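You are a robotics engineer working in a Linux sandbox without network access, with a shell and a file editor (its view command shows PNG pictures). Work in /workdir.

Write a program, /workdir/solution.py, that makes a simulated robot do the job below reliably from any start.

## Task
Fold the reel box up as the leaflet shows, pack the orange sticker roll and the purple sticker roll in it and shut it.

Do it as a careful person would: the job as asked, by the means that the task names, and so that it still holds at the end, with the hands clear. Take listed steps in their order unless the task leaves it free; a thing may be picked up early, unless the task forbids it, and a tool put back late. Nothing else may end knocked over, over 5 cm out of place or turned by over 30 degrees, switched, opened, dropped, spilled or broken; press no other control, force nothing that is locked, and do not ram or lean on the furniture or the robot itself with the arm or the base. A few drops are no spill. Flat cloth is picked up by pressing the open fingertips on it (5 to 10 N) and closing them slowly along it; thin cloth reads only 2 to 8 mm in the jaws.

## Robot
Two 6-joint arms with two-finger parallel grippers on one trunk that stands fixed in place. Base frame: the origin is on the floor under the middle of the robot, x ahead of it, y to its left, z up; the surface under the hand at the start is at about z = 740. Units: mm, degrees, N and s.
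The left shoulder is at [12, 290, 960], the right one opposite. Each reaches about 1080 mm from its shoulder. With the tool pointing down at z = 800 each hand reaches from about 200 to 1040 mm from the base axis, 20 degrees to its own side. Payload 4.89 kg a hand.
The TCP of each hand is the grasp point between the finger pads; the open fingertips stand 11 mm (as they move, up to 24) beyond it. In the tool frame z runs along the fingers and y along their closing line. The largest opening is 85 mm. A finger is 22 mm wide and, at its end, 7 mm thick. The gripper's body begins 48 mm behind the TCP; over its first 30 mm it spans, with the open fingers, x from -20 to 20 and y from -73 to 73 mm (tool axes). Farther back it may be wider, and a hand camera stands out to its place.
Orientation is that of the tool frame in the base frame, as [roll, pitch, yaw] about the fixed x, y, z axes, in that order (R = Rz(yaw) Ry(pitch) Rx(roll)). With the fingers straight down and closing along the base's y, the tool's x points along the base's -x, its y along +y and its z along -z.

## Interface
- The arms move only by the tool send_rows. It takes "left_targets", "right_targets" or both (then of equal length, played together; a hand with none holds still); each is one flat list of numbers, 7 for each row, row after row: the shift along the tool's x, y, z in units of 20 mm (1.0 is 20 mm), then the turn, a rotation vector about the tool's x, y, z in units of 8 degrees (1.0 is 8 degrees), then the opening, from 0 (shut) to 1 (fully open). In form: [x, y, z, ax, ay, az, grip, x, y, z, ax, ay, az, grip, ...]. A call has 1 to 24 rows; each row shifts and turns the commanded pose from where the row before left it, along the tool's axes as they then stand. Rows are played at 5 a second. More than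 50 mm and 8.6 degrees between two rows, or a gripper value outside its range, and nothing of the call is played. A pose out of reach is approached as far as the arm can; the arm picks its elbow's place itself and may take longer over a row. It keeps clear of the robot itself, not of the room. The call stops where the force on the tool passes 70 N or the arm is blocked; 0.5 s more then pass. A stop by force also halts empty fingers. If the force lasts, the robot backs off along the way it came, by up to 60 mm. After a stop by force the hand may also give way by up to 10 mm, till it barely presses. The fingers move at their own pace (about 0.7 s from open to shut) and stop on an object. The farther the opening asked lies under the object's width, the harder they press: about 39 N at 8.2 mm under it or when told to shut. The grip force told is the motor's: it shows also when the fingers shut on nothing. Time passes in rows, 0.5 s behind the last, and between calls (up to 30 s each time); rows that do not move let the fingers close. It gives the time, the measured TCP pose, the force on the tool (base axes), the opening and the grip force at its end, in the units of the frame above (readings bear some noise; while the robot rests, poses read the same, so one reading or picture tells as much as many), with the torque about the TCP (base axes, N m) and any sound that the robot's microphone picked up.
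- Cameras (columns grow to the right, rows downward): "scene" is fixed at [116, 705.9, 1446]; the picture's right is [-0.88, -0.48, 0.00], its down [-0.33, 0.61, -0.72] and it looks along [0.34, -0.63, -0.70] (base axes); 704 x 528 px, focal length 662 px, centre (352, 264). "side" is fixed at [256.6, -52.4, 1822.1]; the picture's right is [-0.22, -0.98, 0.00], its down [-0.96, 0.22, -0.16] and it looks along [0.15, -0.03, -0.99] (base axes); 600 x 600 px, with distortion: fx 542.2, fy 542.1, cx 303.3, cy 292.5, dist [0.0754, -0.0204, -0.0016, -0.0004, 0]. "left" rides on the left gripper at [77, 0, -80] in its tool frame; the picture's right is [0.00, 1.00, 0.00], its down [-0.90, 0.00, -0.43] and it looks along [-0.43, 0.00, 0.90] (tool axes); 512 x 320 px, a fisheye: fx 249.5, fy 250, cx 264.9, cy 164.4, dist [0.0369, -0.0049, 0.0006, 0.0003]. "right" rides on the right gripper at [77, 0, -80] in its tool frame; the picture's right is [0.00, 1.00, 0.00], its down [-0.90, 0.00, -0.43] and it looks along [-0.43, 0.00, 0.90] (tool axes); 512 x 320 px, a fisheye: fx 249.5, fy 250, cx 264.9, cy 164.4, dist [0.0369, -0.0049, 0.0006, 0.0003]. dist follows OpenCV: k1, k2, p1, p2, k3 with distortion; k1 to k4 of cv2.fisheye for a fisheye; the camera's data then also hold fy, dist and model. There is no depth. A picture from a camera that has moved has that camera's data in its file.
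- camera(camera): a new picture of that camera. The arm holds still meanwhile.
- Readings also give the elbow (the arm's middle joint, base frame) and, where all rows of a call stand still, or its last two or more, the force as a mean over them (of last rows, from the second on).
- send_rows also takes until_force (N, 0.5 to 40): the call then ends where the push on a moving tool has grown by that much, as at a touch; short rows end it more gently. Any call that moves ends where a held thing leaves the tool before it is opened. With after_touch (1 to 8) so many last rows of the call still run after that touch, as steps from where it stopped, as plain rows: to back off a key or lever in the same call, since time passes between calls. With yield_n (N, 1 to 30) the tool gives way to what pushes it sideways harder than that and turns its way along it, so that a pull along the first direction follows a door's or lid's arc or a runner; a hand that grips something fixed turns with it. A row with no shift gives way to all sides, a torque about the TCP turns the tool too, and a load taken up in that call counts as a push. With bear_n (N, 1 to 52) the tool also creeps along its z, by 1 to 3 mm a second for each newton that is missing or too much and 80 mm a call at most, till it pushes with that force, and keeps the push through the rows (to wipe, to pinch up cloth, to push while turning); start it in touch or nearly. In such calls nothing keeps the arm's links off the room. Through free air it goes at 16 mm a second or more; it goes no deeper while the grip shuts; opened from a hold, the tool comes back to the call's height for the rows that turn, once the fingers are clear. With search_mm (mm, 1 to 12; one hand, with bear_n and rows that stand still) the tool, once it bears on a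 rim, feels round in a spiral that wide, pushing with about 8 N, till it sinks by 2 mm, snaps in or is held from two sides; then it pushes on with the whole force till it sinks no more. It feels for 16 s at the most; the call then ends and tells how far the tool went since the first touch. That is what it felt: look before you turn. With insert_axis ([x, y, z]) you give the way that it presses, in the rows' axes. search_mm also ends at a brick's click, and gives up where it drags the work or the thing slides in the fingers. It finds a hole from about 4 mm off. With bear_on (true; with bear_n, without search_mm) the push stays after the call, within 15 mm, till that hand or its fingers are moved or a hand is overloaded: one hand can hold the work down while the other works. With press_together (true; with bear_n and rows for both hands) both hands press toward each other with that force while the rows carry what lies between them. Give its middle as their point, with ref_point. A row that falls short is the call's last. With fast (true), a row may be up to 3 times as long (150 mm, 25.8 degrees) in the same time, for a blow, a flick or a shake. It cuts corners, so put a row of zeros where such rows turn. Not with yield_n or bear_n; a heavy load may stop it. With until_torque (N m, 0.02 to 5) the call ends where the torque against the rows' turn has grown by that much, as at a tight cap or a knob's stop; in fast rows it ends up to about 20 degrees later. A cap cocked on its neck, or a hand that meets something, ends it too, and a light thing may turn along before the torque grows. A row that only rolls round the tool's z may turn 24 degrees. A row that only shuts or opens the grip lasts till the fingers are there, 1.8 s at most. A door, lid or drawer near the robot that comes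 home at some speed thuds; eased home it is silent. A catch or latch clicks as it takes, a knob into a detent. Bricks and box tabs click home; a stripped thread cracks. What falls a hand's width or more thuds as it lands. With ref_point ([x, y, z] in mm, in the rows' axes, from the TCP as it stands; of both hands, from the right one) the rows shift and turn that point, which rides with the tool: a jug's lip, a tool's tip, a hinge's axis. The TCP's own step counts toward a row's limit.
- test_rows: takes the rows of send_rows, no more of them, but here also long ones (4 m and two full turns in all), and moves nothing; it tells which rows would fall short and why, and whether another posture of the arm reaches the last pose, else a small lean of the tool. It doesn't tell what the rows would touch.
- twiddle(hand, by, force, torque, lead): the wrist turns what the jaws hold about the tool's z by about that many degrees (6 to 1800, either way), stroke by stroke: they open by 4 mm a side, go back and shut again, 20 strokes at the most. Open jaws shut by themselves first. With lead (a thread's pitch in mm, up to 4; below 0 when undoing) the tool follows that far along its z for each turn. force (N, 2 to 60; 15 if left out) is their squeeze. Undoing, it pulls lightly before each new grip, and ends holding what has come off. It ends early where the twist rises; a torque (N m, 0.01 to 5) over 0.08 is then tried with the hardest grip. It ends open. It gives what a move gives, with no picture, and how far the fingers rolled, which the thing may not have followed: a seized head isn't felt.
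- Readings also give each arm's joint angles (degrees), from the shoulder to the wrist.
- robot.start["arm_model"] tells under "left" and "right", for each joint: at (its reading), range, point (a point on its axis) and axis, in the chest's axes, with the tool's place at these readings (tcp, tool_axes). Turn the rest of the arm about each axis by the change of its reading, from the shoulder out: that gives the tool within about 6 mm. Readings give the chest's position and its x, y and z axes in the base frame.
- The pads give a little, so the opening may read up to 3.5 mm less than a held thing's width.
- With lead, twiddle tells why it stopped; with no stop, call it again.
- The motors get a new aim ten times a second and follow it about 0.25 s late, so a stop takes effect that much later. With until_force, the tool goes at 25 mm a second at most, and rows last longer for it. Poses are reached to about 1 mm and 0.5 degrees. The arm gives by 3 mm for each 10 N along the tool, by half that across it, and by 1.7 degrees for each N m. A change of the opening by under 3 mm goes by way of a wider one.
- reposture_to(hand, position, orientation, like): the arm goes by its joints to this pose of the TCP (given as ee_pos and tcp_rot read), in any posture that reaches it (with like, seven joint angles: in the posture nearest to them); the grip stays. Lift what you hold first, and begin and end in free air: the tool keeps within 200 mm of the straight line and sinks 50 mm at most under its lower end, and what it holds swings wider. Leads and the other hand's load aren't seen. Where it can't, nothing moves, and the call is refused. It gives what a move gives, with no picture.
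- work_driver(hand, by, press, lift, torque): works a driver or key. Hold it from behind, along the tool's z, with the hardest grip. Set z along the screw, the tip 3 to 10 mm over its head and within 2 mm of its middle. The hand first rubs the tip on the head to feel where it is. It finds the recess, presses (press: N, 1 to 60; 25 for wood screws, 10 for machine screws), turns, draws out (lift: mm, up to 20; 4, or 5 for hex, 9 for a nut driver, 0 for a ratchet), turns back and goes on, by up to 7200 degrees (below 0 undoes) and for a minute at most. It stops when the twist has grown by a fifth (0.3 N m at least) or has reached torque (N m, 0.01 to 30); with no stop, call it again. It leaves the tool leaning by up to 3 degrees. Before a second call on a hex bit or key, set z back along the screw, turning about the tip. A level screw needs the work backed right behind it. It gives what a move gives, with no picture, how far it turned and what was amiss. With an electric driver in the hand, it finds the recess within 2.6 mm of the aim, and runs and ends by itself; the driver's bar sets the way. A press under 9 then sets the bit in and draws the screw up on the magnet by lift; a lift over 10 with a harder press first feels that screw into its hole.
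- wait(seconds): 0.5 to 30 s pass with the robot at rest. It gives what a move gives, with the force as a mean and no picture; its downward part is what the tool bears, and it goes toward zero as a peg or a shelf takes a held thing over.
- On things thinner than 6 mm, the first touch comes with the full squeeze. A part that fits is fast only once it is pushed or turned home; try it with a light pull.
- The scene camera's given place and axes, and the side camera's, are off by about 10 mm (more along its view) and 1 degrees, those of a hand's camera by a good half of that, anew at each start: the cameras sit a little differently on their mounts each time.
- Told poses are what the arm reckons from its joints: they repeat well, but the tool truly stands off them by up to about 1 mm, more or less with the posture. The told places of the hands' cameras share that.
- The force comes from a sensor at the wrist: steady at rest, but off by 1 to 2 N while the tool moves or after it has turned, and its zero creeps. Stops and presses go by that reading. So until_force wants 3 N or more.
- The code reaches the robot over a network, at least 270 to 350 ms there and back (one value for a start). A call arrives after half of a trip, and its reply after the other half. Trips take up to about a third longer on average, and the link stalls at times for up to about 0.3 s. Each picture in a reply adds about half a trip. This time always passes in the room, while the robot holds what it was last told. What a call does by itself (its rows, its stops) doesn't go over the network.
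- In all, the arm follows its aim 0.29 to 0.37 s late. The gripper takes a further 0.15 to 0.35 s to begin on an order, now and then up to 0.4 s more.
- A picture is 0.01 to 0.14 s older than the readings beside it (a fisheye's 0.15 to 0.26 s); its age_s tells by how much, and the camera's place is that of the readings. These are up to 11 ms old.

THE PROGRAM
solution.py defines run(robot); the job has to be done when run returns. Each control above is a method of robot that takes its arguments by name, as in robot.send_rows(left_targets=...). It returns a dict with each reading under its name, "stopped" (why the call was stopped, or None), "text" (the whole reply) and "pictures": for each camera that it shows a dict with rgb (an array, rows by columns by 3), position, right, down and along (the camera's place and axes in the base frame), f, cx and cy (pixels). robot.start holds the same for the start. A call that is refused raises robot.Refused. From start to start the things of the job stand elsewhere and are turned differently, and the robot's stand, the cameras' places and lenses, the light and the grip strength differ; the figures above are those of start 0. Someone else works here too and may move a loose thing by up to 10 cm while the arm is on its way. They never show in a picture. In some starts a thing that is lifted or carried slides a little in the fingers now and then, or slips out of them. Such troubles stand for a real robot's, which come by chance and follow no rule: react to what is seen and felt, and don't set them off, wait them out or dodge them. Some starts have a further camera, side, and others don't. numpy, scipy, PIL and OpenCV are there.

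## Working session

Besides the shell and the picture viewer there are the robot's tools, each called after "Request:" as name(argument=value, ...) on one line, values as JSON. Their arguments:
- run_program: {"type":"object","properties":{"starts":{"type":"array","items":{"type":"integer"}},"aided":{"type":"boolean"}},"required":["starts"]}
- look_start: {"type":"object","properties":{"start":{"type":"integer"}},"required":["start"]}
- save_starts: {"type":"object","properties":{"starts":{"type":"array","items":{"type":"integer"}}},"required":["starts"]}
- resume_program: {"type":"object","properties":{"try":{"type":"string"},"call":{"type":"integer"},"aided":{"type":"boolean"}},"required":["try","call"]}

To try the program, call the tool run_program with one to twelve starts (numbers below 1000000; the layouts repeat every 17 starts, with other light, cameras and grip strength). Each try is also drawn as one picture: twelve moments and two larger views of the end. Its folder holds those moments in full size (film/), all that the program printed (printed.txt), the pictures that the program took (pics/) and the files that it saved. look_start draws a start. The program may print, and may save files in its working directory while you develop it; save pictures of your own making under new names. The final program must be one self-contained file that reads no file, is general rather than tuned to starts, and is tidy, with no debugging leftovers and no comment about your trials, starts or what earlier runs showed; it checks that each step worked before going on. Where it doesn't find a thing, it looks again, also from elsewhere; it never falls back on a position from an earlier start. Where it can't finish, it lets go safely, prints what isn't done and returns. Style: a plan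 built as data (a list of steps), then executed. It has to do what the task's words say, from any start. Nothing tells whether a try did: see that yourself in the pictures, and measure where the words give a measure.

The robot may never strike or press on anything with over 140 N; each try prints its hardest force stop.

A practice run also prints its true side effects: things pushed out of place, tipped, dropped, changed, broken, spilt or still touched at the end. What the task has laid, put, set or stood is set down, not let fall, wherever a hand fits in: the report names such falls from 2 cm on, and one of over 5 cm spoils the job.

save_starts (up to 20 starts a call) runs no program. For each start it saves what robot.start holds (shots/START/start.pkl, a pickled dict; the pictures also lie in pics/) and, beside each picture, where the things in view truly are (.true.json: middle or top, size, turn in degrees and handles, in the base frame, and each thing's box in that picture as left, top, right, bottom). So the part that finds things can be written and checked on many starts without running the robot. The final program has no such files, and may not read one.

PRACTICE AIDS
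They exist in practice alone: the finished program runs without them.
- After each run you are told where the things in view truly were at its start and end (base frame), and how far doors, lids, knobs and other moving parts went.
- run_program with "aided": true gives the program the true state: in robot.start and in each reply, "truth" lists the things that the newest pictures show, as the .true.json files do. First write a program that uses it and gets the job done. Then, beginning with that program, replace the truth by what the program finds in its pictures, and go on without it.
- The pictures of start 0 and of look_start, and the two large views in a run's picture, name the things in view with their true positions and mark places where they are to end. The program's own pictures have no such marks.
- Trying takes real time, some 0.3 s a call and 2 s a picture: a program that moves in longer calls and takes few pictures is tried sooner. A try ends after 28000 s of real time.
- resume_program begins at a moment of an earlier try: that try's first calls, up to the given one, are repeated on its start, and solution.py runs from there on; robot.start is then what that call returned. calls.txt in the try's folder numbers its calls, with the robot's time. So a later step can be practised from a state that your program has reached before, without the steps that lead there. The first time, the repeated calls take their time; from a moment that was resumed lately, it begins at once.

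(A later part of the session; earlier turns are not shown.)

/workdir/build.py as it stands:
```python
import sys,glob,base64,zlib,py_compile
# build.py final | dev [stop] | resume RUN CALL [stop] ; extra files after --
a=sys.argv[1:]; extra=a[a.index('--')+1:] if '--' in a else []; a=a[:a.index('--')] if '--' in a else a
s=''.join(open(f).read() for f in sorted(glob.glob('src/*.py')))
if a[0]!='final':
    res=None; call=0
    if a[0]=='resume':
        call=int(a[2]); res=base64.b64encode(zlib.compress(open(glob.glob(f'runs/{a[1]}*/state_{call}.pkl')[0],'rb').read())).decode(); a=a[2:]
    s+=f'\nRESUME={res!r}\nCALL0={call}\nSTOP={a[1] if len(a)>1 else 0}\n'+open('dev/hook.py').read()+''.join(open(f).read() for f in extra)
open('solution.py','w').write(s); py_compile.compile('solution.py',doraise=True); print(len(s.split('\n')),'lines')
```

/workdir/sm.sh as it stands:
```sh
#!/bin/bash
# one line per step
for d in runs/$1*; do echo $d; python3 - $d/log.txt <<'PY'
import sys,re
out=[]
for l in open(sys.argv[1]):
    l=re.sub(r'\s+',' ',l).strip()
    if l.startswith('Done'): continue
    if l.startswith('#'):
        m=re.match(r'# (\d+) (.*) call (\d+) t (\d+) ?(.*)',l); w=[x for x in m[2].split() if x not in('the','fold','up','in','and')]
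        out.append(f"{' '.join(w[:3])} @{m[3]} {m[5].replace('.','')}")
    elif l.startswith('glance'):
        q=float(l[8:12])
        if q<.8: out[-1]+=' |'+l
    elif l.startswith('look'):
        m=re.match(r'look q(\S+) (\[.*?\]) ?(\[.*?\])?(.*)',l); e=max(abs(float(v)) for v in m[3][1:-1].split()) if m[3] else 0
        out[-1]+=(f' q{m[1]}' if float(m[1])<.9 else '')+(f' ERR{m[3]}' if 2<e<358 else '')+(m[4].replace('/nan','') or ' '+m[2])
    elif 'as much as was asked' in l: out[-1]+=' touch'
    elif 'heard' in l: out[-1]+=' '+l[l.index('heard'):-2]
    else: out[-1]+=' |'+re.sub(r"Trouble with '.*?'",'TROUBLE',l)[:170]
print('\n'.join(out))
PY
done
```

Request:
run_program(starts=[54,82,83,84,69,77,74,72], aided=true)

```text
start 54: the program ran to its end; ended at 815 s after 382 calls; force stops 0; side effects: none; picture: runs/067_start54/film.png
truly, at the start (base frame, mm): reel box middle [506.0, 256.0, 741.0], turned 5.0 degrees; sticker roll middle [448.0, 1.0, 750.0], turned 171.0 degrees; reel box inside top [506.0, 257.0, 743.0], turned 5.0 degrees; sticker roll middle [474.0, -110.0, 750.0], turned 41.0 degrees; reel box lid middle [490.0, 456.0, 741.0], turned to 0.0 degrees (shut 90.0, open 0.0); reel box back wall middle [498.0, 358.0, 741.0], turned to -0.0 degrees (shut 90.0, open 0.0); reel box right lid wing middle [577.0, 466.0, 741.0], turned to 0.0 degrees (shut 90.0, open 0.0); reel box right back ear middle [595.0, 366.0, 741.0], turned to 0.0 degrees (shut 90.0, open 0.0); reel box left lid wing middle [402.0, 452.0, 741.0], turned to 0.0 degrees (shut 90.0, open 0.0); reel box left back ear middle [400.0, 350.0, 741.0], turned to 0.0 degrees (shut 90.0, open 0.0); reel box lid flap middle [482.0, 549.0, 741.0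], turned to 0.0 degrees (shut 90.0, open 0.0); reel box inner wall middle [519.0, 98.0, 741.0], turned to 0.0 degrees (shut 90.0, open 0.0); reel box right side middle [604.0, 263.0, 741.0], turned to -0.0 degrees (shut 90.0, open 0.0); reel box wall top middle [516.0, 125.0, 741.0], turned to -0.0 degrees (shut 90.0, open 0.0); reel box left side middle [408.0, 248.0, 741.0], turned to -0.0 degrees (shut 90.0, open 0.0); reel box front wall middle [514.0, 153.0, 741.0], turned to -0.0 degrees (shut 90.0, open 0.0)
truly, at the end (base frame, mm): reel box middle [484.0, 240.0, 741.0], turned -4.0 degrees; sticker roll middle [512.0, 251.0, 753.0], turned 168.0 degrees; reel box inside top [484.0, 241.0, 743.0], turned -4.0 degrees; sticker roll middle [455.0, 230.0, 753.0], turned 36.0 degrees; reel box wall top middle [478.0, 164.0, 790.0], turned to 87.7 degrees (shut 90.0, open 0.0); reel box lid middle [484.0, 247.0, 789.0], turned to 92.9 degrees (shut 90.0, open 0.0); reel box lid flap middle [479.0, 172.0, 769.0], turned to 86.8 degrees (shut 90.0, open 0.0); reel box front wall middle [478.0, 161.0, 766.0], turned to 89.4 degrees (shut 90.0, open 0.0); reel box inner wall middle [479.0, 168.0, 766.0], turned to 91.4 degrees (shut 90.0, open 0.0); reel box left front ear middle [434.0, 167.0, 765.0], turned to 89.6 degrees (shut 90.0, open 0.0); reel box right front ear middle [522.0, 161.0, 765.0], turned to 89.6 degrees (shut 90.0, open 0.0); reel box left lid wing middle [417.0, 249.0, 771.0], turned to 96.0 degrees (shut 90.0, open 0.0); reel box right lid wing middle [552.0, 239.0, 771.0], turned to 94.9 degrees (shut 90.0, open 0.0); reel box back wall middle [489.0, 320.0, 766.0], turned to 87.4 degrees (shut 90.0, open 0.0); reel box left side middle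 [411.0, 245.0, 766.0], turned to 91.5 degrees (shut 90.0, open 0.0); reel box right side middle [557.0, 234.0, 766.0], turned to 91.6 degrees (shut 90.0, open 0.0)
truly, parts that move: reel box lid turns from 90 (shut) to 0 (open) degrees: 0 at the start, -2.4 to 92.9 on the way, 92.9 at the end; reel box back wall turns from 90 (shut) to 0 (open) degrees: -0 at the start, -0.1 to 90.6 on the way, 87.4 at the end; reel box right lid wing turns from 90 (shut) to 0 (open) degrees: 0 at the start, 0 to 160 on the way, 94.9 at the end; reel box right back ear turns from 90 (shut) to 0 (open) degrees: 0 at the start, -75.6 to 157.2 on the way, 89.5 at the end; reel box left lid wing turns from 90 (shut) to 0 (open) degrees: 0 at the start, 0 to 162 on the way, 96 at the end; reel box left back ear turns from 90 (shut) to 0 (open) degrees: 0 at the start, -72.9 to 157.7 on the way, 89.5 at the end; reel box lid flap turns from 90 (shut) to 0 (open) degrees: 0 at the start, 0 to 98.9 on the way, 86.8 at the end; reel box inner wall turns from 90 (shut) to 0 (open) degrees: 0 at the start, 0 to 109.3 on the way, 91.4 at the end
The box is folded, packed and shut.

start 82: the program ran to its end; ended at 880 s after 409 calls; force stops 0; side effects: none; picture: runs/067_start82/film.png
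truly, at the start (base frame, mm): reel box middle [408.0, 242.0, 741.0], turned -14.0 degrees; sticker roll middle [250.0, -195.0, 750.0], turned -154.0 degrees; reel box inside top [409.0, 243.0, 743.0], turned -14.0 degrees; sticker roll middle [480.0, -150.0, 750.0], turned -60.0 degrees; leaflet middle [711.0, 226.0, 873.0], turned -93.0 degrees; reel box right back ear middle [529.0, 317.0, 741.0], turned to 0.0 degrees (shut 90.0, open 0.0); reel box right lid wing middle [544.0, 418.0, 741.0], turned to 0.0 degrees (shut 90.0, open 0.0); reel box right side middle [504.0, 218.0, 741.0], turned to -0.0 degrees (shut 90.0, open 0.0); reel box back wall middle [434.0, 342.0, 741.0], turned to -0.0 degrees (shut 90.0, open 0.0); reel box lid middle [458.0, 437.0, 741.0], turned to 0.0 degrees (shut 90.0, open 0.0); reel box right front ear middle [478.0, 116.0, 741.0], turned to -0.0 degrees (shut 90.0, open 0.0); reel box lid flap middle [481.0, 527.0, 741.0], turned to 0.0 degrees (shut 90.0, open 0.0); reel box left lid wing middle [374.0, 461.0, 741.0], turned to 0.0 degrees (shut 90.0, open 0.0); reel box front wall middle [383.0, 142.0, 741.0], turned to -0.0 degrees (shut 90.0, open 0.0); reel box left back ear middle [339.0, 365.0, 741.0], turned to 0.0 degrees (shut 90.0, open 0.0); reel box wall top middle [376.0, 115.0, 741.0], turned to -0.0 degrees (shut 90.0, open 0.0)
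truly, at the end (base frame, mm): reel box middle [426.0, 115.0, 741.0], turned -1.0 degrees; sticker roll middle [453.0, 128.0, 753.0], turned -155.0 degrees; reel box inside top [426.0, 116.0, 743.0], turned -1.0 degrees; sticker roll middle [398.0, 104.0, 753.0], turned -61.0 degrees; reel box wall top middle [424.0, 39.0, 790.0], turned to 90.2 degrees (shut 90.0, open 0.0); reel box lid middle [426.0, 122.0, 789.0], turned to 93.3 degrees (shut 90.0, open 0.0); reel box lid flap middle [424.0, 47.0, 768.0], turned to 86.4 degrees (shut 90.0, open 0.0); reel box front wall middle [424.0, 35.0, 766.0], turned to 89.4 degrees (shut 90.0, open 0.0); reel box inner wall middle [424.0, 42.0, 766.0], turned to 89.0 degrees (shut 90.0, open 0.0); reel box left front ear middle [380.0, 40.0, 765.0], turned to 89.6 degrees (shut 90.0, open 0.0); reel box right front ear middle [468.0, 38.0, 765.0], turned to 89.6 degrees (shut 90.0, open 0.0); reel box left lid wing middle [358.0, 120.0, 770.0], turned to 96.4 degrees (shut 90.0, open 0.0); reel box right lid wing middle [494.0, 117.0, 770.0], turned to 95.3 degrees (shut 90.0, open 0.0); reel box back wall middle [428.0, 195.0, 766.0], turned to 87.5 degrees (shut 90.0, open 0.0); reel box left side middle [352.0, 116.0, 766.0], turned to 91.3 degrees (shut 90.0, open 0.0); reel box right side middle [499.0, 113.0, 766.0], turned to 91.6 degrees (shut 90.0, open 0.0)
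truly, parts that move: reel box right back ear turns from 90 (shut) to 0 (open) degrees: 0 at the start, -74.4 to 156.2 on the way, 89.5 at the end; reel box right lid wing turns from 90 (shut) to 0 (open) degrees: 0 at the start, 0 to 160.4 on the way, 95.3 at the end; reel box right side turns from 90 (shut) to 0 (open) degrees: -0 at the start, -0 to 159.5 on the way, 91.6 at the end; reel box back wall turns from 90 (shut) to 0 (open) degrees: -0 at the start, -0.5 to 90.6 on the way, 87.5 at the end; reel box lid turns from 90 (shut) to 0 (open) degrees: 0 at the start, -2.9 to 93.3 on the way, 93.3 at the end; reel box right front ear turns from 90 (shut) to 0 (open) degrees: -0 at the start, -74.5 to 157.3 on the way, 89.6 at the end; reel box lid flap turns from 90 (shut) to 0 (open) degrees: 0 at the start, 0 to 101.8 on the way, 86.4 at the end; reel box left lid wing turns from 90 (shut) to 0 (open) degrees: 0 at the start, 0 to 162.3 on the way, 96.4 at the end
Trouble with 'lift the back wall off the table': the back wall stands at 3 degrees
The box is folded, packed and shut.

start 83: the program ran to its end; ended at 791 s after 359 calls; force stops 0; side effects: none; picture: runs/067_start83/film.png
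truly, at the start (base frame, mm): reel box middle [427.0, 147.0, 741.0], turned -8.0 degrees; sticker roll middle [384.0, -98.0, 750.0], turned -111.0 degrees; reel box inside top [427.0, 149.0, 743.0], turned -8.0 degrees; sticker roll middle [555.0, -262.0, 750.0], turned 59.0 degrees; leaflet middle [770.0, -36.0, 873.0], turned -87.0 degrees; reel box right back ear middle [538.0, 235.0, 741.0], turned to 0.0 degrees (shut 90.0, open 0.0); reel box right side middle [524.0, 134.0, 741.0], turned to -0.0 degrees (shut 90.0, open 0.0); reel box right lid wing middle [542.0, 337.0, 741.0], turned to 0.0 degrees (shut 90.0, open 0.0); reel box back wall middle [441.0, 249.0, 741.0], turned to -0.0 degrees (shut 90.0, open 0.0); reel box lid middle [454.0, 346.0, 741.0], turned to 0.0 degrees (shut 90.0, open 0.0); reel box right front ear middle [509.0, 30.0, 741.0], turned to -0.0 degrees (shut 90.0, open 0.0); reel box left back ear middle [344.0, 262.0, 741.0], turned to 0.0 degrees (shut 90.0, open 0.0); reel box lid flap middle [467.0, 439.0, 741.0], turned to 0.0 degrees (shut 90.0, open 0.0); reel box left lid wing middle [368.0, 362.0, 741.0], turned to 0.0 degrees (shut 90.0, open 0.0); reel box front wall middle [412.0, 45.0, 741.0], turned to -0.0 degrees (shut 90.0, open 0.0); reel box left side middle [329.0, 161.0, 741.0], turned to -0.0 degrees (shut 90.0, open 0.0)
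truly, at the end (base frame, mm): reel box middle [435.0, 148.0, 741.0], turned -11.0 degrees; sticker roll middle [464.0, 157.0, 753.0], turned -122.0 degrees; reel box inside top [435.0, 150.0, 743.0], turned -11.0 degrees; sticker roll middle [406.0, 142.0, 753.0], turned 48.0 degrees; reel box wall top middle [420.0, 74.0, 790.0], turned to 88.6 degrees (shut 90.0, open 0.0); reel box lid middle [436.0, 155.0, 788.0], turned to 93.5 degrees (shut 90.0, open 0.0); reel box lid flap middle [422.0, 82.0, 768.0], turned to 86.2 degrees (shut 90.0, open 0.0); reel box front wall middle [420.0, 70.0, 766.0], turned to 89.4 degrees (shut 90.0, open 0.0); reel box inner wall middle [421.0, 77.0, 766.0], turned to 90.5 degrees (shut 90.0, open 0.0); reel box right front ear middle [464.0, 65.0, 765.0], turned to 89.6 degrees (shut 90.0, open 0.0); reel box left front ear middle [377.0, 82.0, 765.0], turned to 89.6 degrees (shut 90.0, open 0.0); reel box right lid wing middle [502.0, 139.0, 770.0], turned to 95.1 degrees (shut 90.0, open 0.0); reel box left lid wing middle [370.0, 165.0, 770.0], turned to 97.6 degrees (shut 90.0, open 0.0); reel box back wall middle [450.0, 227.0, 766.0], turned to 87.5 degrees (shut 90.0, open 0.0); reel box right side middle [507.0, 134.0, 766.0], turned to 91.2 degrees (shut 90.0, open 0.0); reel box left side middle [363.0, 162.0, 766.0], turned to 91.5 degrees (shut 90.0, open 0.0)
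truly, parts that move: reel box right back ear turns from 90 (shut) to 0 (open) degrees: 0 at the start, -73.8 to 158 on the way, 89.5 at the end; reel box right side turns from 90 (shut) to 0 (open) degrees: -0 at the start, -0 to 159.3 on the way, 91.2 at the end; reel box right lid wing turns from 90 (shut) to 0 (open) degrees: 0 at the start, 0 to 160.3 on the way, 95.1 at the end; reel box back wall turns from 90 (shut) to 0 (open) degrees: -0 at the start, -0.1 to 90.5 on the way, 87.5 at the end; reel box lid turns from 90 (shut) to 0 (open) degrees: 0 at the start, -2.5 to 93.5 on the way, 93.5 at the end; reel box right front ear turns from 90 (shut) to 0 (open) degrees: -0 at the start, -73.9 to 159.7 on the way, 89.6 at the end; reel box left back ear turns from 90 (shut) to 0 (open) degrees: 0 at the start, -75.9 to 157 on the way, 89.5 at the end; reel box lid flap turns from 90 (shut) to 0 (open) degrees: 0 at the start, 0 to 100.9 on the way, 86.2 at the end
The box is folded, packed and shut.

start 84: the program ran to its end; ended at 874 s after 412 calls; force stops 0; side effects: none; picture: runs/067_start84/film.png
truly, at the start (base frame, mm): reel box middle [402.0, 170.0, 741.0], turned -25.0 degrees; sticker roll middle [304.0, -164.0, 750.0], turned 114.0 degrees; reel box inside top [403.0, 172.0, 743.0], turned -25.0 degrees; sticker roll middle [474.0, -121.0, 750.0], turned -122.0 degrees; reel box right lid wing middle [567.0, 319.0, 741.0], turned to 0.0 degrees (shut 90.0, open 0.0); reel box lid flap middle [524.0, 438.0, 741.0], turned to 0.0 degrees (shut 90.0, open 0.0); leaflet middle [696.0, 169.0, 873.0], turned -105.0 degrees; reel box lid middle [485.0, 353.0, 741.0], turned to 0.0 degrees (shut 90.0, open 0.0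); reel box right back ear middle [534.0, 223.0, 741.0], turned to 0.0 degrees (shut 90.0, open 0.0); reel box back wall middle [445.0, 264.0, 741.0], turned to -0.0 degrees (shut 90.0, open 0.0); reel box left lid wing middle [407.0, 392.0, 741.0], turned to 0.0 degrees (shut 90.0, open 0.0); reel box left back ear middle [355.0, 304.0, 741.0], turned to 0.0 degrees (shut 90.0, open 0.0); reel box right side middle [491.0, 129.0, 741.0], turned to -0.0 degrees (shut 90.0, open 0.0); reel box left side middle [312.0, 211.0, 741.0], turned to -0.0 degrees (shut 90.0, open 0.0); reel box right front ear middle [447.0, 34.0, 741.0], turned to -0.0 degrees (shut 90.0, open 0.0); reel box front wall middle [359.0, 76.0, 741.0], turned to -0.0 degrees (shut 90.0, open 0.0)
truly, at the end (base frame, mm): reel box middle [393.0, 92.0, 741.0], turned -9.0 degrees; sticker roll middle [422.0, 102.0, 753.0], turned 105.0 degrees; reel box inside top [393.0, 94.0, 743.0], turned -9.0 degrees; sticker roll middle [365.0, 86.0, 753.0], turned -130.0 degrees; reel box wall top middle [381.0, 17.0, 790.0], turned to 89.0 degrees (shut 90.0, open 0.0); reel box lid flap middle [382.0, 25.0, 770.0], turned to 86.9 degrees (shut 90.0, open 0.0); reel box lid middle [394.0, 99.0, 789.0], turned to 92.7 degrees (shut 90.0, open 0.0); reel box front wall middle [381.0, 14.0, 766.0], turned to 89.4 degrees (shut 90.0, open 0.0); reel box inner wall middle [382.0, 21.0, 766.0], turned to 90.2 degrees (shut 90.0, open 0.0); reel box left front ear middle [338.0, 24.0, 765.0], turned to 89.6 degrees (shut 90.0, open 0.0); reel box right front ear middle [425.0, 10.0, 765.0], turned to 89.6 degrees (shut 90.0, open 0.0); reel box left lid wing middle [327.0, 106.0, 771.0], turned to 97.1 degrees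 (shut 90.0, open 0.0); reel box right lid wing middle [460.0, 85.0, 771.0], turned to 96.2 degrees (shut 90.0, open 0.0); reel box back wall middle [406.0, 171.0, 766.0], turned to 87.4 degrees (shut 90.0, open 0.0); reel box left side middle [321.0, 103.0, 766.0], turned to 91.5 degrees (shut 90.0, open 0.0); reel box right side middle [466.0, 80.0, 766.0], turned to 91.6 degrees (shut 90.0, open 0.0)
truly, parts that move: reel box right lid wing turns from 90 (shut) to 0 (open) degrees: 0 at the start, 0 to 162.1 on the way, 96.2 at the end; reel box lid flap turns from 90 (shut) to 0 (open) degrees: 0 at the start, 0 to 100.6 on the way, 86.9 at the end; reel box lid turns from 90 (shut) to 0 (open) degrees: 0 at the start, -2.8 to 92.7 on the way, 92.7 at the end; reel box right back ear turns from 90 (shut) to 0 (open) degrees: 0 at the start, -75.1 to 157.2 on the way, 89.5 at the end; reel box back wall turns from 90 (shut) to 0 (open) degrees: -0 at the start, -0.1 to 90.5 on the way, 87.4 at the end; reel box left lid wing turns from 90 (shut) to 0 (open) degrees: 0 at the start, 0 to 163.6 on the way, 97.1 at the end; reel box left back ear turns from 90 (shut) to 0 (open) degrees: 0 at the start, -75.4 to 156.4 on the way, 89.5 at the end; reel box right side turns from 90 (shut) to 0 (open) degrees: -0 at the start, -0 to 159.7 on the way, 91.6 at the end
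Trouble with 'lift the back wall off the table': the back wall stands at 6 degrees
The box is folded, packed and shut.

start 69: the program ran to its end; ended at 806 s after 372 calls; force stops 0; side effects: none; picture: runs/067_start69/film.png
truly, at the start (base frame, mm): reel box middle [403.0, 109.0, 741.0], turned 8.0 degrees; sticker roll middle [658.0, -12.0, 750.0], turned -95.0 degrees; reel box inside top [402.0, 111.0, 743.0], turned 8.0 degrees; sticker roll middle [421.0, -157.0, 750.0], turned -146.0 degrees; leaflet middle [753.0, 296.0, 873.0], turned -93.0 degrees; reel box inner wall middle [425.0, -47.0, 741.0], turned to 0.0 degrees (shut 90.0, open 0.0); reel box right front ear middle [515.0, 19.0, 741.0], turned to -0.0 degrees (shut 90.0, open 0.0); reel box wall top middle [421.0, -20.0, 741.0], turned to -0.0 degrees (shut 90.0, open 0.0); reel box right back ear middle [485.0, 224.0, 741.0], turned to 0.0 degrees (shut 90.0, open 0.0); reel box right lid wing middle [461.0, 324.0, 741.0], turned to 0.0 degrees (shut 90.0, open 0.0); reel box front wall middle [417.0, 7.0, 741.0], turned to -0.0 degrees (shut 90.0, open 0.0); reel box right side middle [500.0, 123.0, 741.0], turned to -0.0 degrees (shut 90.0, open 0.0); reel box left front ear middle [320.0, -9.0, 741.0], turned to -0.0 degrees (shut 90.0, open 0.0); reel box lid middle [374.0, 308.0, 741.0], turned to 0.0 degrees (shut 90.0, open 0.0); reel box back wall middle [388.0, 211.0, 741.0], turned to -0.0 degrees (shut 90.0, open 0.0); reel box lid flap middle [361.0, 401.0, 741.0], turned to 0.0 degrees (shut 90.0, open 0.0)
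truly, at the end (base frame, mm): reel box middle [443.0, 109.0, 741.0], turned 4.0 degrees; sticker roll middle [470.0, 124.0, 753.0], turned -91.0 degrees; reel box inside top [443.0, 110.0, 743.0], turned 4.0 degrees; sticker roll middle [417.0, 94.0, 753.0], turned -142.0 degrees; reel box wall top middle [448.0, 33.0, 790.0], turned to 87.6 degrees (shut 90.0, open 0.0); reel box lid flap middle [448.0, 41.0, 770.0], turned to 87.0 degrees (shut 90.0, open 0.0); reel box lid middle [443.0, 116.0, 789.0], turned to 92.6 degrees (shut 90.0, open 0.0); reel box front wall middle [448.0, 30.0, 766.0], turned to 89.4 degrees (shut 90.0, open 0.0); reel box inner wall middle [448.0, 37.0, 766.0], turned to 91.5 degrees (shut 90.0, open 0.0); reel box left front ear middle [404.0, 30.0, 765.0], turned to 89.6 degrees (shut 90.0, open 0.0); reel box right front ear middle [492.0, 36.0, 765.0], turned to 89.6 degrees (shut 90.0, open 0.0); reel box left lid wing middle [376.0, 108.0, 771.0], turned to 96.5 degrees (shut 90.0, open 0.0); reel box right lid wing middle [510.0, 117.0, 771.0], turned to 95.8 degrees (shut 90.0, open 0.0); reel box back wall middle [438.0, 189.0, 766.0], turned to 87.4 degrees (shut 90.0, open 0.0); reel box left side middle [370.0, 104.0, 766.0], turned to 91.3 degrees (shut 90.0, open 0.0); reel box right side middle [516.0, 114.0, 766.0], turned to 91.5 degrees (shut 90.0, open 0.0)
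truly, parts that move: reel box inner wall turns from 90 (shut) to 0 (open) degrees: 0 at the start, 0 to 109.7 on the way, 91.5 at the end; reel box right front ear turns from 90 (shut) to 0 (open) degrees: -0 at the start, -74.2 to 156.5 on the way, 89.6 at the end; reel box wall top turns from 90 (shut) to 0 (open) degrees: -0 at the start, -0.3 to 98.5 on the way, 87.6 at the end; reel box right back ear turns from 90 (shut) to 0 (open) degrees: 0 at the start, -74.1 to 156.3 on the way, 89.5 at the end; reel box right lid wing turns from 90 (shut) to 0 (open) degrees: 0 at the start, 0 to 161.3 on the way, 95.8 at the end; reel box front wall turns from 90 (shut) to 0 (open) degrees: -0 at the start, -0.5 to 90.9 on the way, 89.4 at the end; reel box right side turns from 90 (shut) to 0 (open) degrees: -0 at the start, -0 to 159.4 on the way, 91.5 at the end; reel box left front ear turns from 90 (shut) to 0 (open) degrees: -0 at the start, -76.1 to 159.6 on the way, 89.6 at the end
The box is folded, packed and shut.

start 77: the program ran to its end; ended at 828 s after 375 calls; force stops 0; side effects: none; picture: runs/067_start77/film.png
truly, at the start (base frame, mm): reel box middle [406.0, 164.0, 741.0], turned 23.0 degrees; sticker roll middle [410.0, -84.0, 750.0], turned 114.0 degrees; reel box inside top [405.0, 165.0, 743.0], turned 23.0 degrees; sticker roll middle [499.0, -171.0, 750.0], turned 121.0 degrees; reel box right back ear middle [456.0, 297.0, 741.0], turned to 0.0 degrees (shut 90.0, open 0.0); leaflet middle [787.0, 222.0, 873.0], turned -85.0 degrees; reel box right side middle [496.0, 202.0, 741.0], turned to -0.0 degrees (shut 90.0, open 0.0); reel box right lid wing middle [407.0, 386.0, 741.0], turned to 0.0 degrees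 (shut 90.0, open 0.0); reel box back wall middle [366.0, 259.0, 741.0], turned to -0.0 degrees (shut 90.0, open 0.0); reel box right front ear middle [537.0, 106.0, 741.0], turned to -0.0 degrees (shut 90.0, open 0.0); reel box lid middle [327.0, 349.0, 741.0], turned to -0.0 degrees (shut 90.0, open 0.0); reel box inner wall middle [468.0, 19.0, 741.0], turned to -0.0 degrees (shut 90.0, open 0.0); reel box wall top middle [457.0, 44.0, 741.0], turned to -0.0 degrees (shut 90.0, open 0.0); reel box front wall middle [446.0, 69.0, 741.0], turned to -0.0 degrees (shut 90.0, open 0.0); reel box lid flap middle [291.0, 435.0, 741.0], turned to 0.0 degrees (shut 90.0, open 0.0); reel box left front ear middle [357.0, 29.0, 741.0], turned to -0.0 degrees (shut 90.0, open 0.0)
truly, at the end (base frame, mm): reel box middle [466.0, 165.0, 741.0], turned 18.0 degrees; sticker roll middle [488.0, 185.0, 753.0], turned 132.0 degrees; reel box inside top [465.0, 167.0, 743.0], turned 18.0 degrees; sticker roll middle [443.0, 142.0, 753.0], turned 139.0 degrees; reel box wall top middle [489.0, 93.0, 790.0], turned to 87.3 degrees (shut 90.0, open 0.0); reel box lid middle [463.0, 172.0, 789.0], turned to 93.0 degrees (shut 90.0, open 0.0); reel box lid flap middle [487.0, 101.0, 769.0], turned to 86.6 degrees (shut 90.0, open 0.0); reel box front wall middle [490.0, 90.0, 766.0], turned to 89.4 degrees (shut 90.0, open 0.0); reel box inner wall middle [488.0, 97.0, 766.0], turned to 91.8 degrees (shut 90.0, open 0.0); reel box left front ear middle [447.0, 79.0, 765.0], turned to 89.6 degrees (shut 90.0, open 0.0); reel box right front ear middle [531.0, 107.0, 765.0], turned to 89.6 degrees (shut 90.0, open 0.0); reel box left lid wing middle [400.0, 148.0, 771.0], turned to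 95.4 degrees (shut 90.0, open 0.0); reel box right lid wing middle [529.0, 190.0, 771.0], turned to 95.6 degrees (shut 90.0, open 0.0); reel box back wall middle [440.0, 242.0, 766.0], turned to 87.4 degrees (shut 90.0, open 0.0); reel box left side middle [395.0, 142.0, 766.0], turned to 90.4 degrees (shut 90.0, open 0.0); reel box right side middle [535.0, 188.0, 766.0], turned to 91.5 degrees (shut 90.0, open 0.0)
truly, parts that move: reel box right back ear turns from 90 (shut) to 0 (open) degrees: 0 at the start, -75.8 to 157.8 on the way, 89.5 at the end; reel box right side turns from 90 (shut) to 0 (open) degrees: -0 at the start, -0 to 160 on the way, 91.5 at the end; reel box right lid wing turns from 90 (shut) to 0 (open) degrees: 0 at the start, 0 to 161.2 on the way, 95.6 at the end; reel box back wall turns from 90 (shut) to 0 (open) degrees: -0 at the start, -1.1 to 90.6 on the way, 87.4 at the end; reel box right front ear turns from 90 (shut) to 0 (open) degrees: -0 at the start, -75.9 to 156.4 on the way, 89.6 at the end; reel box lid turns from 90 (shut) to 0 (open) degrees: -0 at the start, -2.4 to 93 on the way, 93 at the end; reel box inner wall turns from 90 (shut) to 0 (open) degrees: -0 at the start, -0 to 109.1 on the way, 91.8 at the end; reel box wall top turns from 90 (shut) to 0 (open) degrees: -0 at the start, -0.3 to 98.2 on the way, 87.3 at the end
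The box is folded, packed and shut.

start 74: the program ran to its end; ended at 817 s after 368 calls; force stops 0; side effects: none; picture: runs/067_start74/film.png
truly, at the start (base frame, mm): reel box middle [727.0, 91.0, 741.0], turned -169.0 degrees; sticker roll middle [533.0, 25.0, 750.0], turned 76.0 degrees; reel box inside top [727.0, 90.0, 743.0], turned -169.0 degrees; sticker roll middle [595.0, -106.0, 750.0], turned 57.0 degrees; reel box inner wall middle [698.0, 246.0, 741.0], turned to 0.0 degrees (shut 90.0, open 0.0); reel box wall top middle [703.0, 220.0, 741.0], turned to -0.0 degrees (shut 90.0, open 0.0); reel box front wall middle [708.0, 193.0, 741.0], turned to -0.0 degrees (shut 90.0, open 0.0); reel box right front ear middle [611.0, 177.0, 741.0], turned to -0.0 degrees (shut 90.0, open 0.0); reel box left front ear middle [804.0, 213.0, 741.0], turned to -0.0 degrees (shut 90.0, open 0.0); reel box right lid wing middle [678.0, -126.0, 741.0], turned to 0.0 degrees (shut 90.0, open 0.0); reel box right side middle [630.0, 73.0, 741.0], turned to -0.0 degrees (shut 90.0, open 0.0); reel box left side middle [823.0, 110.0, 741.0], turned to -0.0 degrees (shut 90.0, open 0.0); reel box right back ear middle [650.0, -28.0, 741.0], turned to 0.0 degrees (shut 90.0, open 0.0); reel box lid flap middle [781.0, -198.0, 741.0], turned to 0.0 degrees (shut 90.0, open 0.0); reel box lid middle [764.0, -106.0, 741.0], turned to 0.0 degrees (shut 90.0, open 0.0); reel box back wall middle [746.0, -10.0, 741.0], turned to -0.0 degrees (shut 90.0, open 0.0)
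truly, at the end (base frame, mm): reel box middle [719.0, 74.0, 741.0], turned -166.0 degrees; sticker roll middle [749.0, 66.0, 753.0], turned 90.0 degrees; reel box inside top [720.0, 73.0, 743.0], turned -166.0 degrees; sticker roll middle [690.0, 78.0, 753.0], turned 71.0 degrees; reel box wall top middle [700.0, 148.0, 790.0], turned to 88.4 degrees (shut 90.0, open 0.0); reel box lid middle [721.0, 67.0, 788.0], turned to 93.5 degrees (shut 90.0, open 0.0); reel box lid flap middle [703.0, 140.0, 767.0], turned to 86.1 degrees (shut 90.0, open 0.0); reel box front wall middle [700.0, 151.0, 766.0], turned to 89.4 degrees (shut 90.0, open 0.0); reel box inner wall middle [701.0, 144.0, 766.0], turned to 90.7 degrees (shut 90.0, open 0.0); reel box right front ear middle [657.0, 137.0, 765.0], turned to 89.6 degrees (shut 90.0, open 0.0); reel box left front ear middle [743.0, 159.0, 765.0], turned to 89.6 degrees (shut 90.0, open 0.0); reel box right lid wing middle [655.0, 53.0, 770.0], turned to 97.2 degrees (shut 90.0, open 0.0); reel box left lid wing middle [786.0, 87.0, 770.0], turned to 95.0 degrees (shut 90.0, open 0.0); reel box back wall middle [740.0, -3.0, 766.0], turned to 87.5 degrees (shut 90.0, open 0.0); reel box left side middle [791.0, 93.0, 766.0], turned to 91.5 degrees (shut 90.0, open 0.0); reel box right side middle [648.0, 56.0, 766.0], turned to 90.9 degrees (shut 90.0, open 0.0)
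truly, parts that move: reel box inner wall turns from 90 (shut) to 0 (open) degrees: 0 at the start, 0 to 109.2 on the way, 90.7 at the end; reel box wall top turns from 90 (shut) to 0 (open) degrees: -0 at the start, -0.3 to 97.8 on the way, 88.4 at the end; reel box front wall turns from 90 (shut) to 0 (open) degrees: -0 at the start, -0.8 to 91 on the way, 89.4 at the end; reel box right front ear turns from 90 (shut) to 0 (open) degrees: -0 at the start, -73.9 to 159.4 on the way, 89.6 at the end; reel box left front ear turns from 90 (shut) to 0 (open) degrees: -0 at the start, -72.4 to 159.6 on the way, 89.6 at the end; reel box right lid wing turns from 90 (shut) to 0 (open) degrees: 0 at the start, 0 to 164 on the way, 97.2 at the end; reel box right side turns from 90 (shut) to 0 (open) degrees: -0 at the start, -0 to 159.3 on the way, 90.9 at the end; reel box left side turns from 90 (shut) to 0 (open) degrees: -0 at the start, -0 to 158.9 on the way, 91.5 at the end
The box is folded, packed and shut.

start 72: the program ran to its end; ended at 847 s after 371 calls; force stops 0; side effects: none; picture: runs/067_start72/film.png
truly, at the start (base frame, mm): reel box middle [730.0, 169.0, 741.0], turned -62.0 degrees; sticker roll middle [498.0, -54.0, 750.0], turned 141.0 degrees; reel box inside top [731.0, 170.0, 743.0], turned -62.0 degrees; sticker roll middle [636.0, -109.0, 750.0], turned 105.0 degrees; reel box left back ear middle [773.0, 304.0, 741.0], turned to 0.0 degrees (shut 90.0, open 0.0); reel box left side middle [683.0, 256.0, 741.0], turned to -0.0 degrees (shut 90.0, open 0.0); reel box left lid wing middle [868.0, 344.0, 741.0], turned to 0.0 degrees (shut 90.0, open 0.0); reel box back wall middle [821.0, 218.0, 741.0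], turned to -0.0 degrees (shut 90.0, open 0.0); reel box left front ear middle [591.0, 205.0, 741.0], turned to -0.0 degrees (shut 90.0, open 0.0); reel box lid middle [907.0, 265.0, 741.0], turned to 0.0 degrees (shut 90.0, open 0.0); reel box front wall middle [639.0, 120.0, 741.0], turned to -0.0 degrees (shut 90.0, open 0.0); reel box wall top middle [615.0, 107.0, 741.0], turned to -0.0 degrees (shut 90.0, open 0.0); reel box right back ear middle [867.0, 132.0, 741.0], turned to 0.0 degrees (shut 90.0, open 0.0); reel box right side middle [777.0, 83.0, 741.0], turned to -0.0 degrees (shut 90.0, open 0.0); reel box inner wall middle [591.0, 94.0, 741.0], turned to 0.0 degrees (shut 90.0, open 0.0); reel box lid flap middle [989.0, 310.0, 741.0], turned to 0.0 degrees (shut 90.0, open 0.0)
truly, at the end (base frame, mm): reel box middle [657.0, 129.0, 741.0], turned -30.0 degrees; sticker roll middle [686.0, 127.0, 753.0], turned 112.0 degrees; reel box inside top [658.0, 130.0, 743.0], turned -30.0 degrees; sticker roll middle [625.0, 132.0, 753.0], turned 75.0 degrees; reel box wall top middle [619.0, 63.0, 790.0], turned to 86.4 degrees (shut 90.0, open 0.0); reel box lid flap middle [623.0, 70.0, 769.0], turned to 86.5 degrees (shut 90.0, open 0.0); reel box lid middle [660.0, 135.0, 789.0], turned to 93.1 degrees (shut 90.0, open 0.0); reel box front wall middle [617.0, 60.0, 766.0], turned to 89.4 degrees (shut 90.0, open 0.0); reel box inner wall middle [621.0, 66.0, 766.0], turned to 92.7 degrees (shut 90.0, open 0.0); reel box left front ear middle [581.0, 85.0, 765.0], turned to 89.6 degrees (shut 90.0, open 0.0); reel box right front ear middle [658.0, 41.0, 765.0], turned to 89.6 degrees (shut 90.0, open 0.0); reel box left lid wing middle [600.0, 166.0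, 770.0], turned to 95.6 degrees (shut 90.0, open 0.0); reel box right lid wing middle [718.0, 99.0, 770.0], turned to 95.2 degrees (shut 90.0, open 0.0); reel box back wall middle [696.0, 198.0, 766.0], turned to 87.4 degrees (shut 90.0, open 0.0); reel box left side middle [593.0, 165.0, 766.0], turned to 91.5 degrees (shut 90.0, open 0.0); reel box right side middle [721.0, 92.0, 766.0], turned to 91.4 degrees (shut 90.0, open 0.0)
truly, parts that move: reel box left back ear turns from 90 (shut) to 0 (open) degrees: 0 at the start, -74.9 to 158.5 on the way, 89.5 at the end; reel box left side turns from 90 (shut) to 0 (open) degrees: -0 at the start, -0 to 159.7 on the way, 91.5 at the end; reel box left lid wing turns from 90 (shut) to 0 (open) degrees: 0 at the start, 0 to 161.1 on the way, 95.6 at the end; reel box back wall turns from 90 (shut) to 0 (open) degrees: -0 at the start, -0.7 to 90.6 on the way, 87.4 at the end; reel box left front ear turns from 90 (shut) to 0 (open) degrees: -0 at the start, -75 to 168.1 on the way, 89.6 at the end; reel box lid turns from 90 (shut) to 0 (open) degrees: 0 at the start, -2.5 to 93.1 on the way, 93.1 at the end; reel box front wall turns from 90 (shut) to 0 (open) degrees: -0 at the start, -0.4 to 91.1 on the way, 89.4 at the end; reel box wall top turns from 90 (shut) to 0 (open) degrees: -0 at the start, -0.3 to 98.5 on the way, 86.4 at the end
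The box is folded, packed and shut.
```

```bash
cd /workdir; ./sm.sh 067 | grep -E "^runs|\||ERR| q0|lift back|lift front|shut"
```

```text
runs/067_start54
far side @21 [23] |roll purple jumped [ 473.2 -110.4] [473.2 -85.2] fs=96/95 ffe=-42/-43 fbe=-43/-43
lift front wall @147 [51] fw=22/22
roll inner wall @182 [156] |TEXT 190 401.4 ['stopped in row 7 (right hand): the held thing left the tool; the commanded pose is now the measured one'] heard: click, click fw=91/89 wt=91/88 iw=90/91
lift back wall @203 [40] bw=17/17 l=-2/-2
far wing @261 [-31] |slide lid 73 [515. 261.2 1.1] -> [485. 241.2 -3.9] [484.4 242.6 -3.8] fw=96/95 bw=41/38 l=-5/-1
pack orange roll @311  |roll orange [ -17.4 -242.7] |roll orange [ -17.4 -241.8] touch |roll orange [27.3 11.2] [483.4 242.3 -4.2]
pack purple roll @332  |roll purple [ 16.1 -352.2] |roll purple [ 16.7 -352.1] |roll purple [ 16.1 -351.7] |roll purple [-27.6 -11.7] [483.4 242.3 -4.2]
shut lid @359 [116] bw=89/87 l=86/93 f=90/87 |The box is folded, packed and shut.
runs/067_start69
near side @46 [-15] |slide lid 71 [402. 108.5 8. ] -> [432. 108.5 8. ] [431.2 108.8 8. ] ns=96/95 nfe=-44/-43 nbe=-43/-43
lift front wall @161 [38] fw=22/21
lift back wall @212 [27] bw=19/17 l=-4/-2
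pack orange roll @307  |roll orange [ 206.1 -139.1] |roll orange [ 206.1 -138.5] touch |roll orange [27.7 10.7] [441.3 111.4 4.1]
pack purple roll @328  |roll purple [ -39.6 -265.8] |roll purple [ -40.4 -265.6] touch |roll purple [-26.8 -12.5] [441.5 111.5 4.1]
shut lid @349 [82] bw=87/87 l=88/93 f=89/87 |The box is folded, packed and shut.
runs/067_start72
far front ear @98 [-42] |slide lid 76 [732.8 169.8 -61.5] -> [642.8 129.8 -26.5] [643. 130.4 -26.7] ffe=91/90 fs=85/85
lift front wall @161 [51] fw=23/21
roll inner wall @195 [130] |TEXT 203 450.2 ['stopped in row 7 (right hand): the held thing left the tool; the commanded pose is now the measured one'] heard: click, click fw=89/89 wt=89/86 iw=90/93
lift back wall @214 [21] bw=18/16 l=-4/-2
pack orange roll @306  |roll orange [ -47.5 -238.1] |roll orange [ -47.2 -236.9] |roll orange [26.3 10. ] [657.6 130.1 -29.7]
pack purple roll @327  |roll purple [ 100.3 -217.5] |roll purple [ 100.9 -217.3] |roll purple [-29.1 -11.8] [657.4 130.3 -29.7]
shut lid @348 [26] bw=86/87 l=88/93 f=88/86 |The box is folded, packed and shut.
runs/067_start74
far back ear @109 [-13] |slide front 77 [ 730.2 90.3 -169.5] -> [ 710.2 70.3 -169.5] [ 710.4 69.7 -169.5] fbe=91/90 fs=84/83
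lift front wall @159 [28] fw=23/24
lift back wall @209 [16] bw=16/16 l=-2/-2
pack orange roll @303  |roll orange [-191.9 -0.3] |roll orange [-191.9 -0.3] touch |roll orange [27.1 14.7] [ 720. 70.2 -165.8]
pack purple roll @324  |roll purple [-164.3 141.5] |roll purple [-165. 141.3] touch |roll purple [-27.3 -10.5] [ 720.1 70.5 -165.8]
shut lid @345 [94] |glance q0.74 [-0.3 -1.1 -0.2] bw=87/88 l=88/94 f=90/86 |The box is folded, packed and shut.
runs/067_start77
far side @21 [40] |roll purple jumped [ 498.5 -172.2] [ 491.5 -149.4] fs=96/95 ffe=-43/-43 fbe=-43/-43
near back ear @85 [-15] |slide lid 75 [408.5 164.9 22.9] -> [458.5 164.9 17.9] |glance q0.79 [-0.2 -0.5 0.1] [457.6 164.5 18.1] nbe=87/93 ns=86/85
lift front wall @161 [33] fw=23/22
lift back wall @212 [21] bw=17/16 l=-3/-2
pack orange roll @304  |roll orange [-131.5 -221.8] |roll orange [-131.3 -221.4] touch |roll orange [28.2 2.8] [463.8 167.3 18.5]
pack purple roll @325  |roll purple [ -74.1 -332.5] |roll purple [ -74. -333.1] |roll purple [ -74.6 -332.1] touch |roll purple [-27.8 -13.3] [463.3 167.6 18.5]
shut lid @352 [21] bw=87/87 l=88/93 f=91/87 |The box is folded, packed and shut.
runs/067_start82
near side @45 [-28] |slide lid 71 [408.8 243.1 -14.4] -> [418.8 103.1 0.6] [418.7 104.1 0.3] ns=96/95 nfe=-43/-43 nbe=-43/-43
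lift front wall @160 [51] fw=22/22
lift back wall @211 [40] bw=3/2 l=-2/-1 |TROUBLE: the back wall stands at 3 degrees bw=3/2 l=-2/-1
lift back wall @236 [41] bw=13/12 l=-3/-2
far wing @294 [-14] |slide lid 73 [434.8 107. -5.5] -> [424.8 117. -0.5] [425. 117.2 -0.6] fw=96/96 bw=45/39 l=-9/-1
pack orange roll @344  |roll orange [-168.6 -314. ] |roll orange [-168.2 -313.7] touch |roll orange [27.4 10.7] [424.8 116.4 -1. ]
pack purple roll @365  |roll purple [ 60.2 -265.4] |roll purple [ 59.4 -265. ] touch |roll purple [-27.9 -10.7] [424.8 116.4 -1. ]
shut lid @386 [104] bw=87/88 l=88/93 f=89/86 |The box is folded, packed and shut.
runs/067_start83
set far side @123 [79] |roll purple jumped [ 555.5 -261.5] [ 554. -229.7] fs=92/92
lift front wall @145 [51] fw=20/21
lift back wall @196 [45] bw=17/16 l=-3/-2
pack orange roll @288  |roll orange [ -2.6 -253.4] |roll orange [ -3.3 -253.2] touch |roll orange [27.9 12.9] [435.7 151.3 -11.1]
pack purple roll @309  |roll purple [ 197.2 -382.1] |roll purple [ 197.2 -382.1] |roll purple [ 196.3 -382.1] touch |roll purple [-27. -11.2] [435.6 151.1 -11. ]
shut lid @336 [116] bw=88/88 l=88/94 f=91/86 |The box is folded, packed and shut.
runs/067_start84
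far back ear @110 [-5] |slide lid 76 [406.1 171.3 -24. ] -> [396.1 91.3 -9. ] [396. 91.4 -9.1] fbe=89/90 fs=88/87
lift front wall @160 [35] fw=22/21
lift back wall @212 [45] bw=6/4 l=-5/-2 |TROUBLE: the back wall stands at 6 degrees bw=6/4 l=-5/-2
lift back wall @238 [45] bw=19/18 l=-3/-2
far wing @297 [-7] |slide lid 73 [403.1 93.8 -14.1] -> [393.1 93.8 -9.1] [392.6 94. -8.9] fw=97/96 bw=45/40 l=-7/-1
pack orange roll @347  |roll orange [ -45.6 -267.3] |roll orange [ -45.6 -267.3] touch |roll orange [27.9 13.8] [392.8 93.9 -9.2]
pack purple roll @368  |roll purple [ 114.6 -198. ] |roll purple [ 114. -197.3] touch |roll purple [-27.2 -9.9] [392.6 94.1 -9.2]
shut lid @389 [116] bw=86/87 l=88/93 f=88/87 |The box is folded, packed and shut.
```

```bash
cd /workdir && cat dev/verbose.py dev/split.py dev/once.py; ls dev; sed -n 205,240p runs/067_start82/calls.txt | cut -c1-200; ls runs/067_start82 runs/067_start82/pics | head -60
```

```text
_move=Arms.move; _jinit=Job.__init__
def _jinit2(s,r): _jinit(s,r); _S['job']=s
Job.__init__=_jinit2
def _move2(s,paths,*a,**k):
    try: return _move(s,paths,*a,**k)
    finally:
        b=_S['job'].box
        if min(s.tip(h)[2] for h in paths)<TABLE+VH:
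            T=s.robot.T; cur={''.join(w[0] for w in n.split()):round(v['now']) for n,v in T.items() if 'now' in v}
            if 'reel box' in T: cur['box']=tuple(round(v) for v in T['reel box']['centre'][:2])
            ch=' '.join(f'{n}={v}' for n,v in cur.items() if _S.get('a',{}).get(n,0)!=v); _S['a']=cur
            print('    ',s.robot.n,*[f"{h[0]} {b.local(s.tip(h))} e{(s.measured(h,0).place-s.aim[h].place)@b.axes} F{(s.force(h)@b.axes).round()} w{s.width(h):.0f}" for h in paths],ch)
Arms.move=_move2; VH=230

_jm=Job.move
def _jm2(s,step=40,swing=8,**paths):
    if len(paths)==1:
        (r,p),=paths.items()
        for q in p: _jm(s,step,swing,**{r:[q]})
    else: _jm(s,step,swing,**paths)
Job.move=_jm2
ATTEMPTS=1

ATTEMPTS=1
base.py
cal.py
cal2.py
d1.py
data.py
e1.py
e10.py
e11.py
e12.py
e13.py
e2.py
e3.py
e4.py
e5.py
e6.py
e7.py
e8.py
e9.py
from12.py
hook.py
once.py
ops.py
ops2.py
ops3.py
p1.py
split.py
verbose.py
205 443.5 s send_rows
206 447.3 s wait
207 448.9 s send_rows
208 452.3 s send_rows
209 453.6 s wait
210 453.9 s camera
211 454.4 s camera
212 459.4 s send_rows
213 460.7 s wait
214 461.0 s camera
215 465.4 s send_rows
216 467.1 s send_rows
217 468.3 s send_rows
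218 469.5 s send_rows
219 470.7 s send_rows
220 471.9 s send_rows
221 473.3 s send_rows
222 475.1 s send_rows
223 476.5 s send_rows
224 477.9 s send_rows
225 479.1 s send_rows
226 483.1 s send_rows
227 485.4 s send_rows
228 486.9 s send_rows
229 490.3 s send_rows
230 491.6 s wait
231 491.9 s camera
232 492.4 s camera
233 494.1 s send_rows
234 495.4 s wait
235 495.7 s camera
236 496.2 s camera
237 500.1 s send_rows
238 501.4 s wait
239 501.7 s camera
240 506.1 s send_rows
runs/067_start82:
calls.txt
film
film.png
log.txt
pics
printed.txt
solution.py
state_112.pkl
state_125.pkl
state_138.pkl
state_149.pkl
state_160.pkl
state_180.pkl
state_193.pkl
state_21.pkl
state_211.pkl
state_236.pkl
state_258.pkl
state_276.pkl
state_294.pkl
state_327.pkl
state_344.pkl
state_365.pkl
state_386.pkl
state_45.pkl
state_86.pkl
state_99.pkl

runs/067_start82/pics:
000_left.json
000_left.png
000_right.json
000_right.png
000_scene.json
000_scene.png
000_side.json
000_side.png
004_left.json
004_left.png
005_right.json
005_right.png
009_left.json
009_left.png
010_right.json
010_right.png
014_left.json
014_left.png
015_right.json
015_right.png
019_left.json
019_left.png
020_right.json
020_right.png
024_left.json
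024_left.png
025_right.json
025_right.png
029_right.json
029_right.png
```

View /workdir/runs/067_start82/film.png

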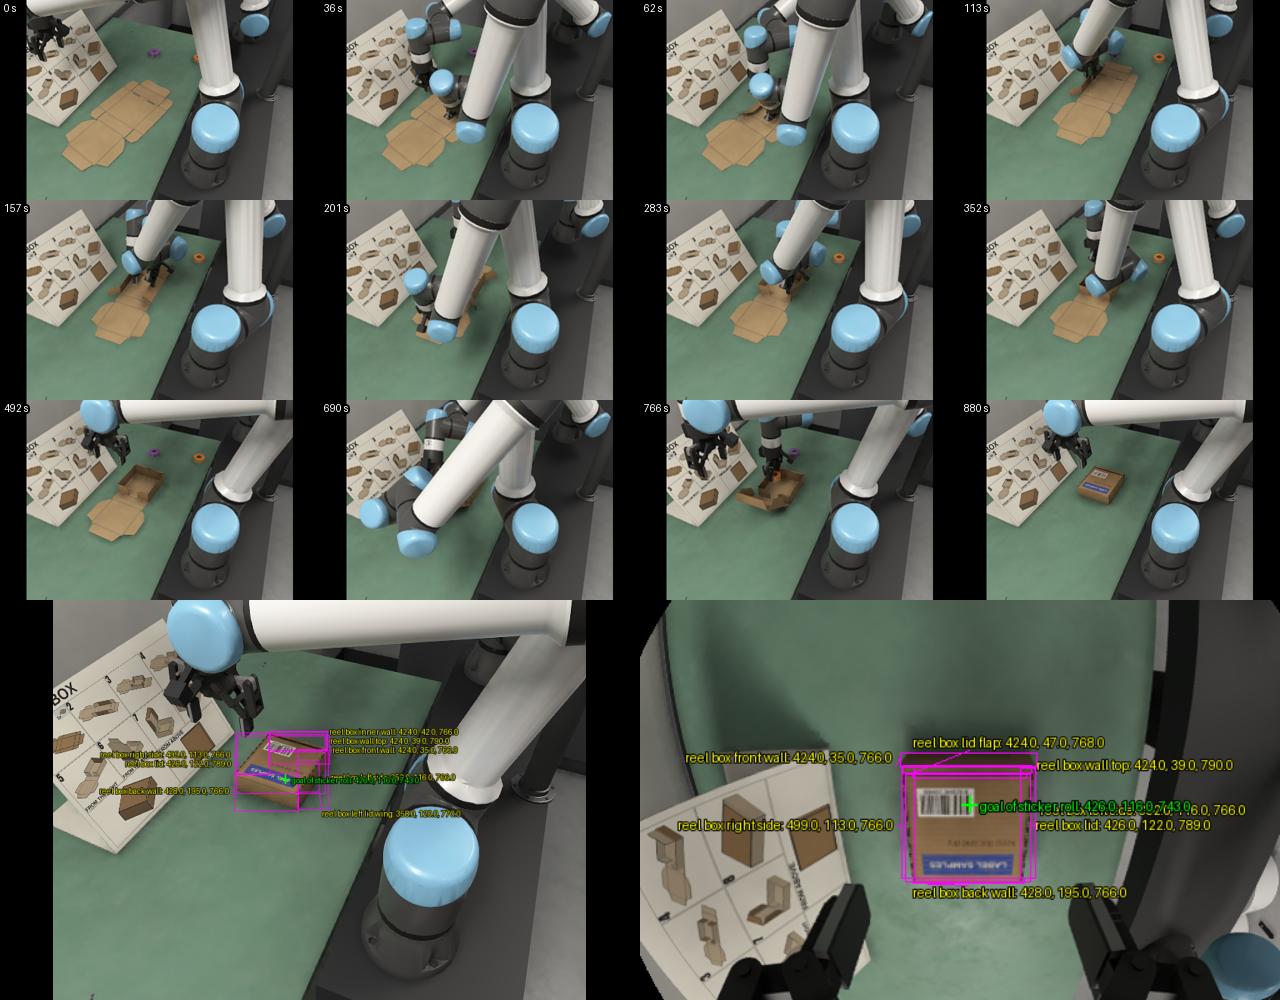

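```bash
cd /workdir && grep -n "^#" runs/067_start82/log.txt | sed -n 12,16p; python3 build.py resume 067_start82 211 13 -- dev/verbose.py dev/split.py
```

```text
46:# 11 roll the inner wall over and click its tabs in call 193 t 405 [127.]
51:# 12 lift the back wall off the table call 211 t 454 [40.]
56:# 12 lift the back wall off the table call 236 t 495 [41.]
60:# 13 stand the back wall up call 258 t 534 [99.]
64:# 14 fold in the near wing call 276 t 582 [28.]
1518 lines
```

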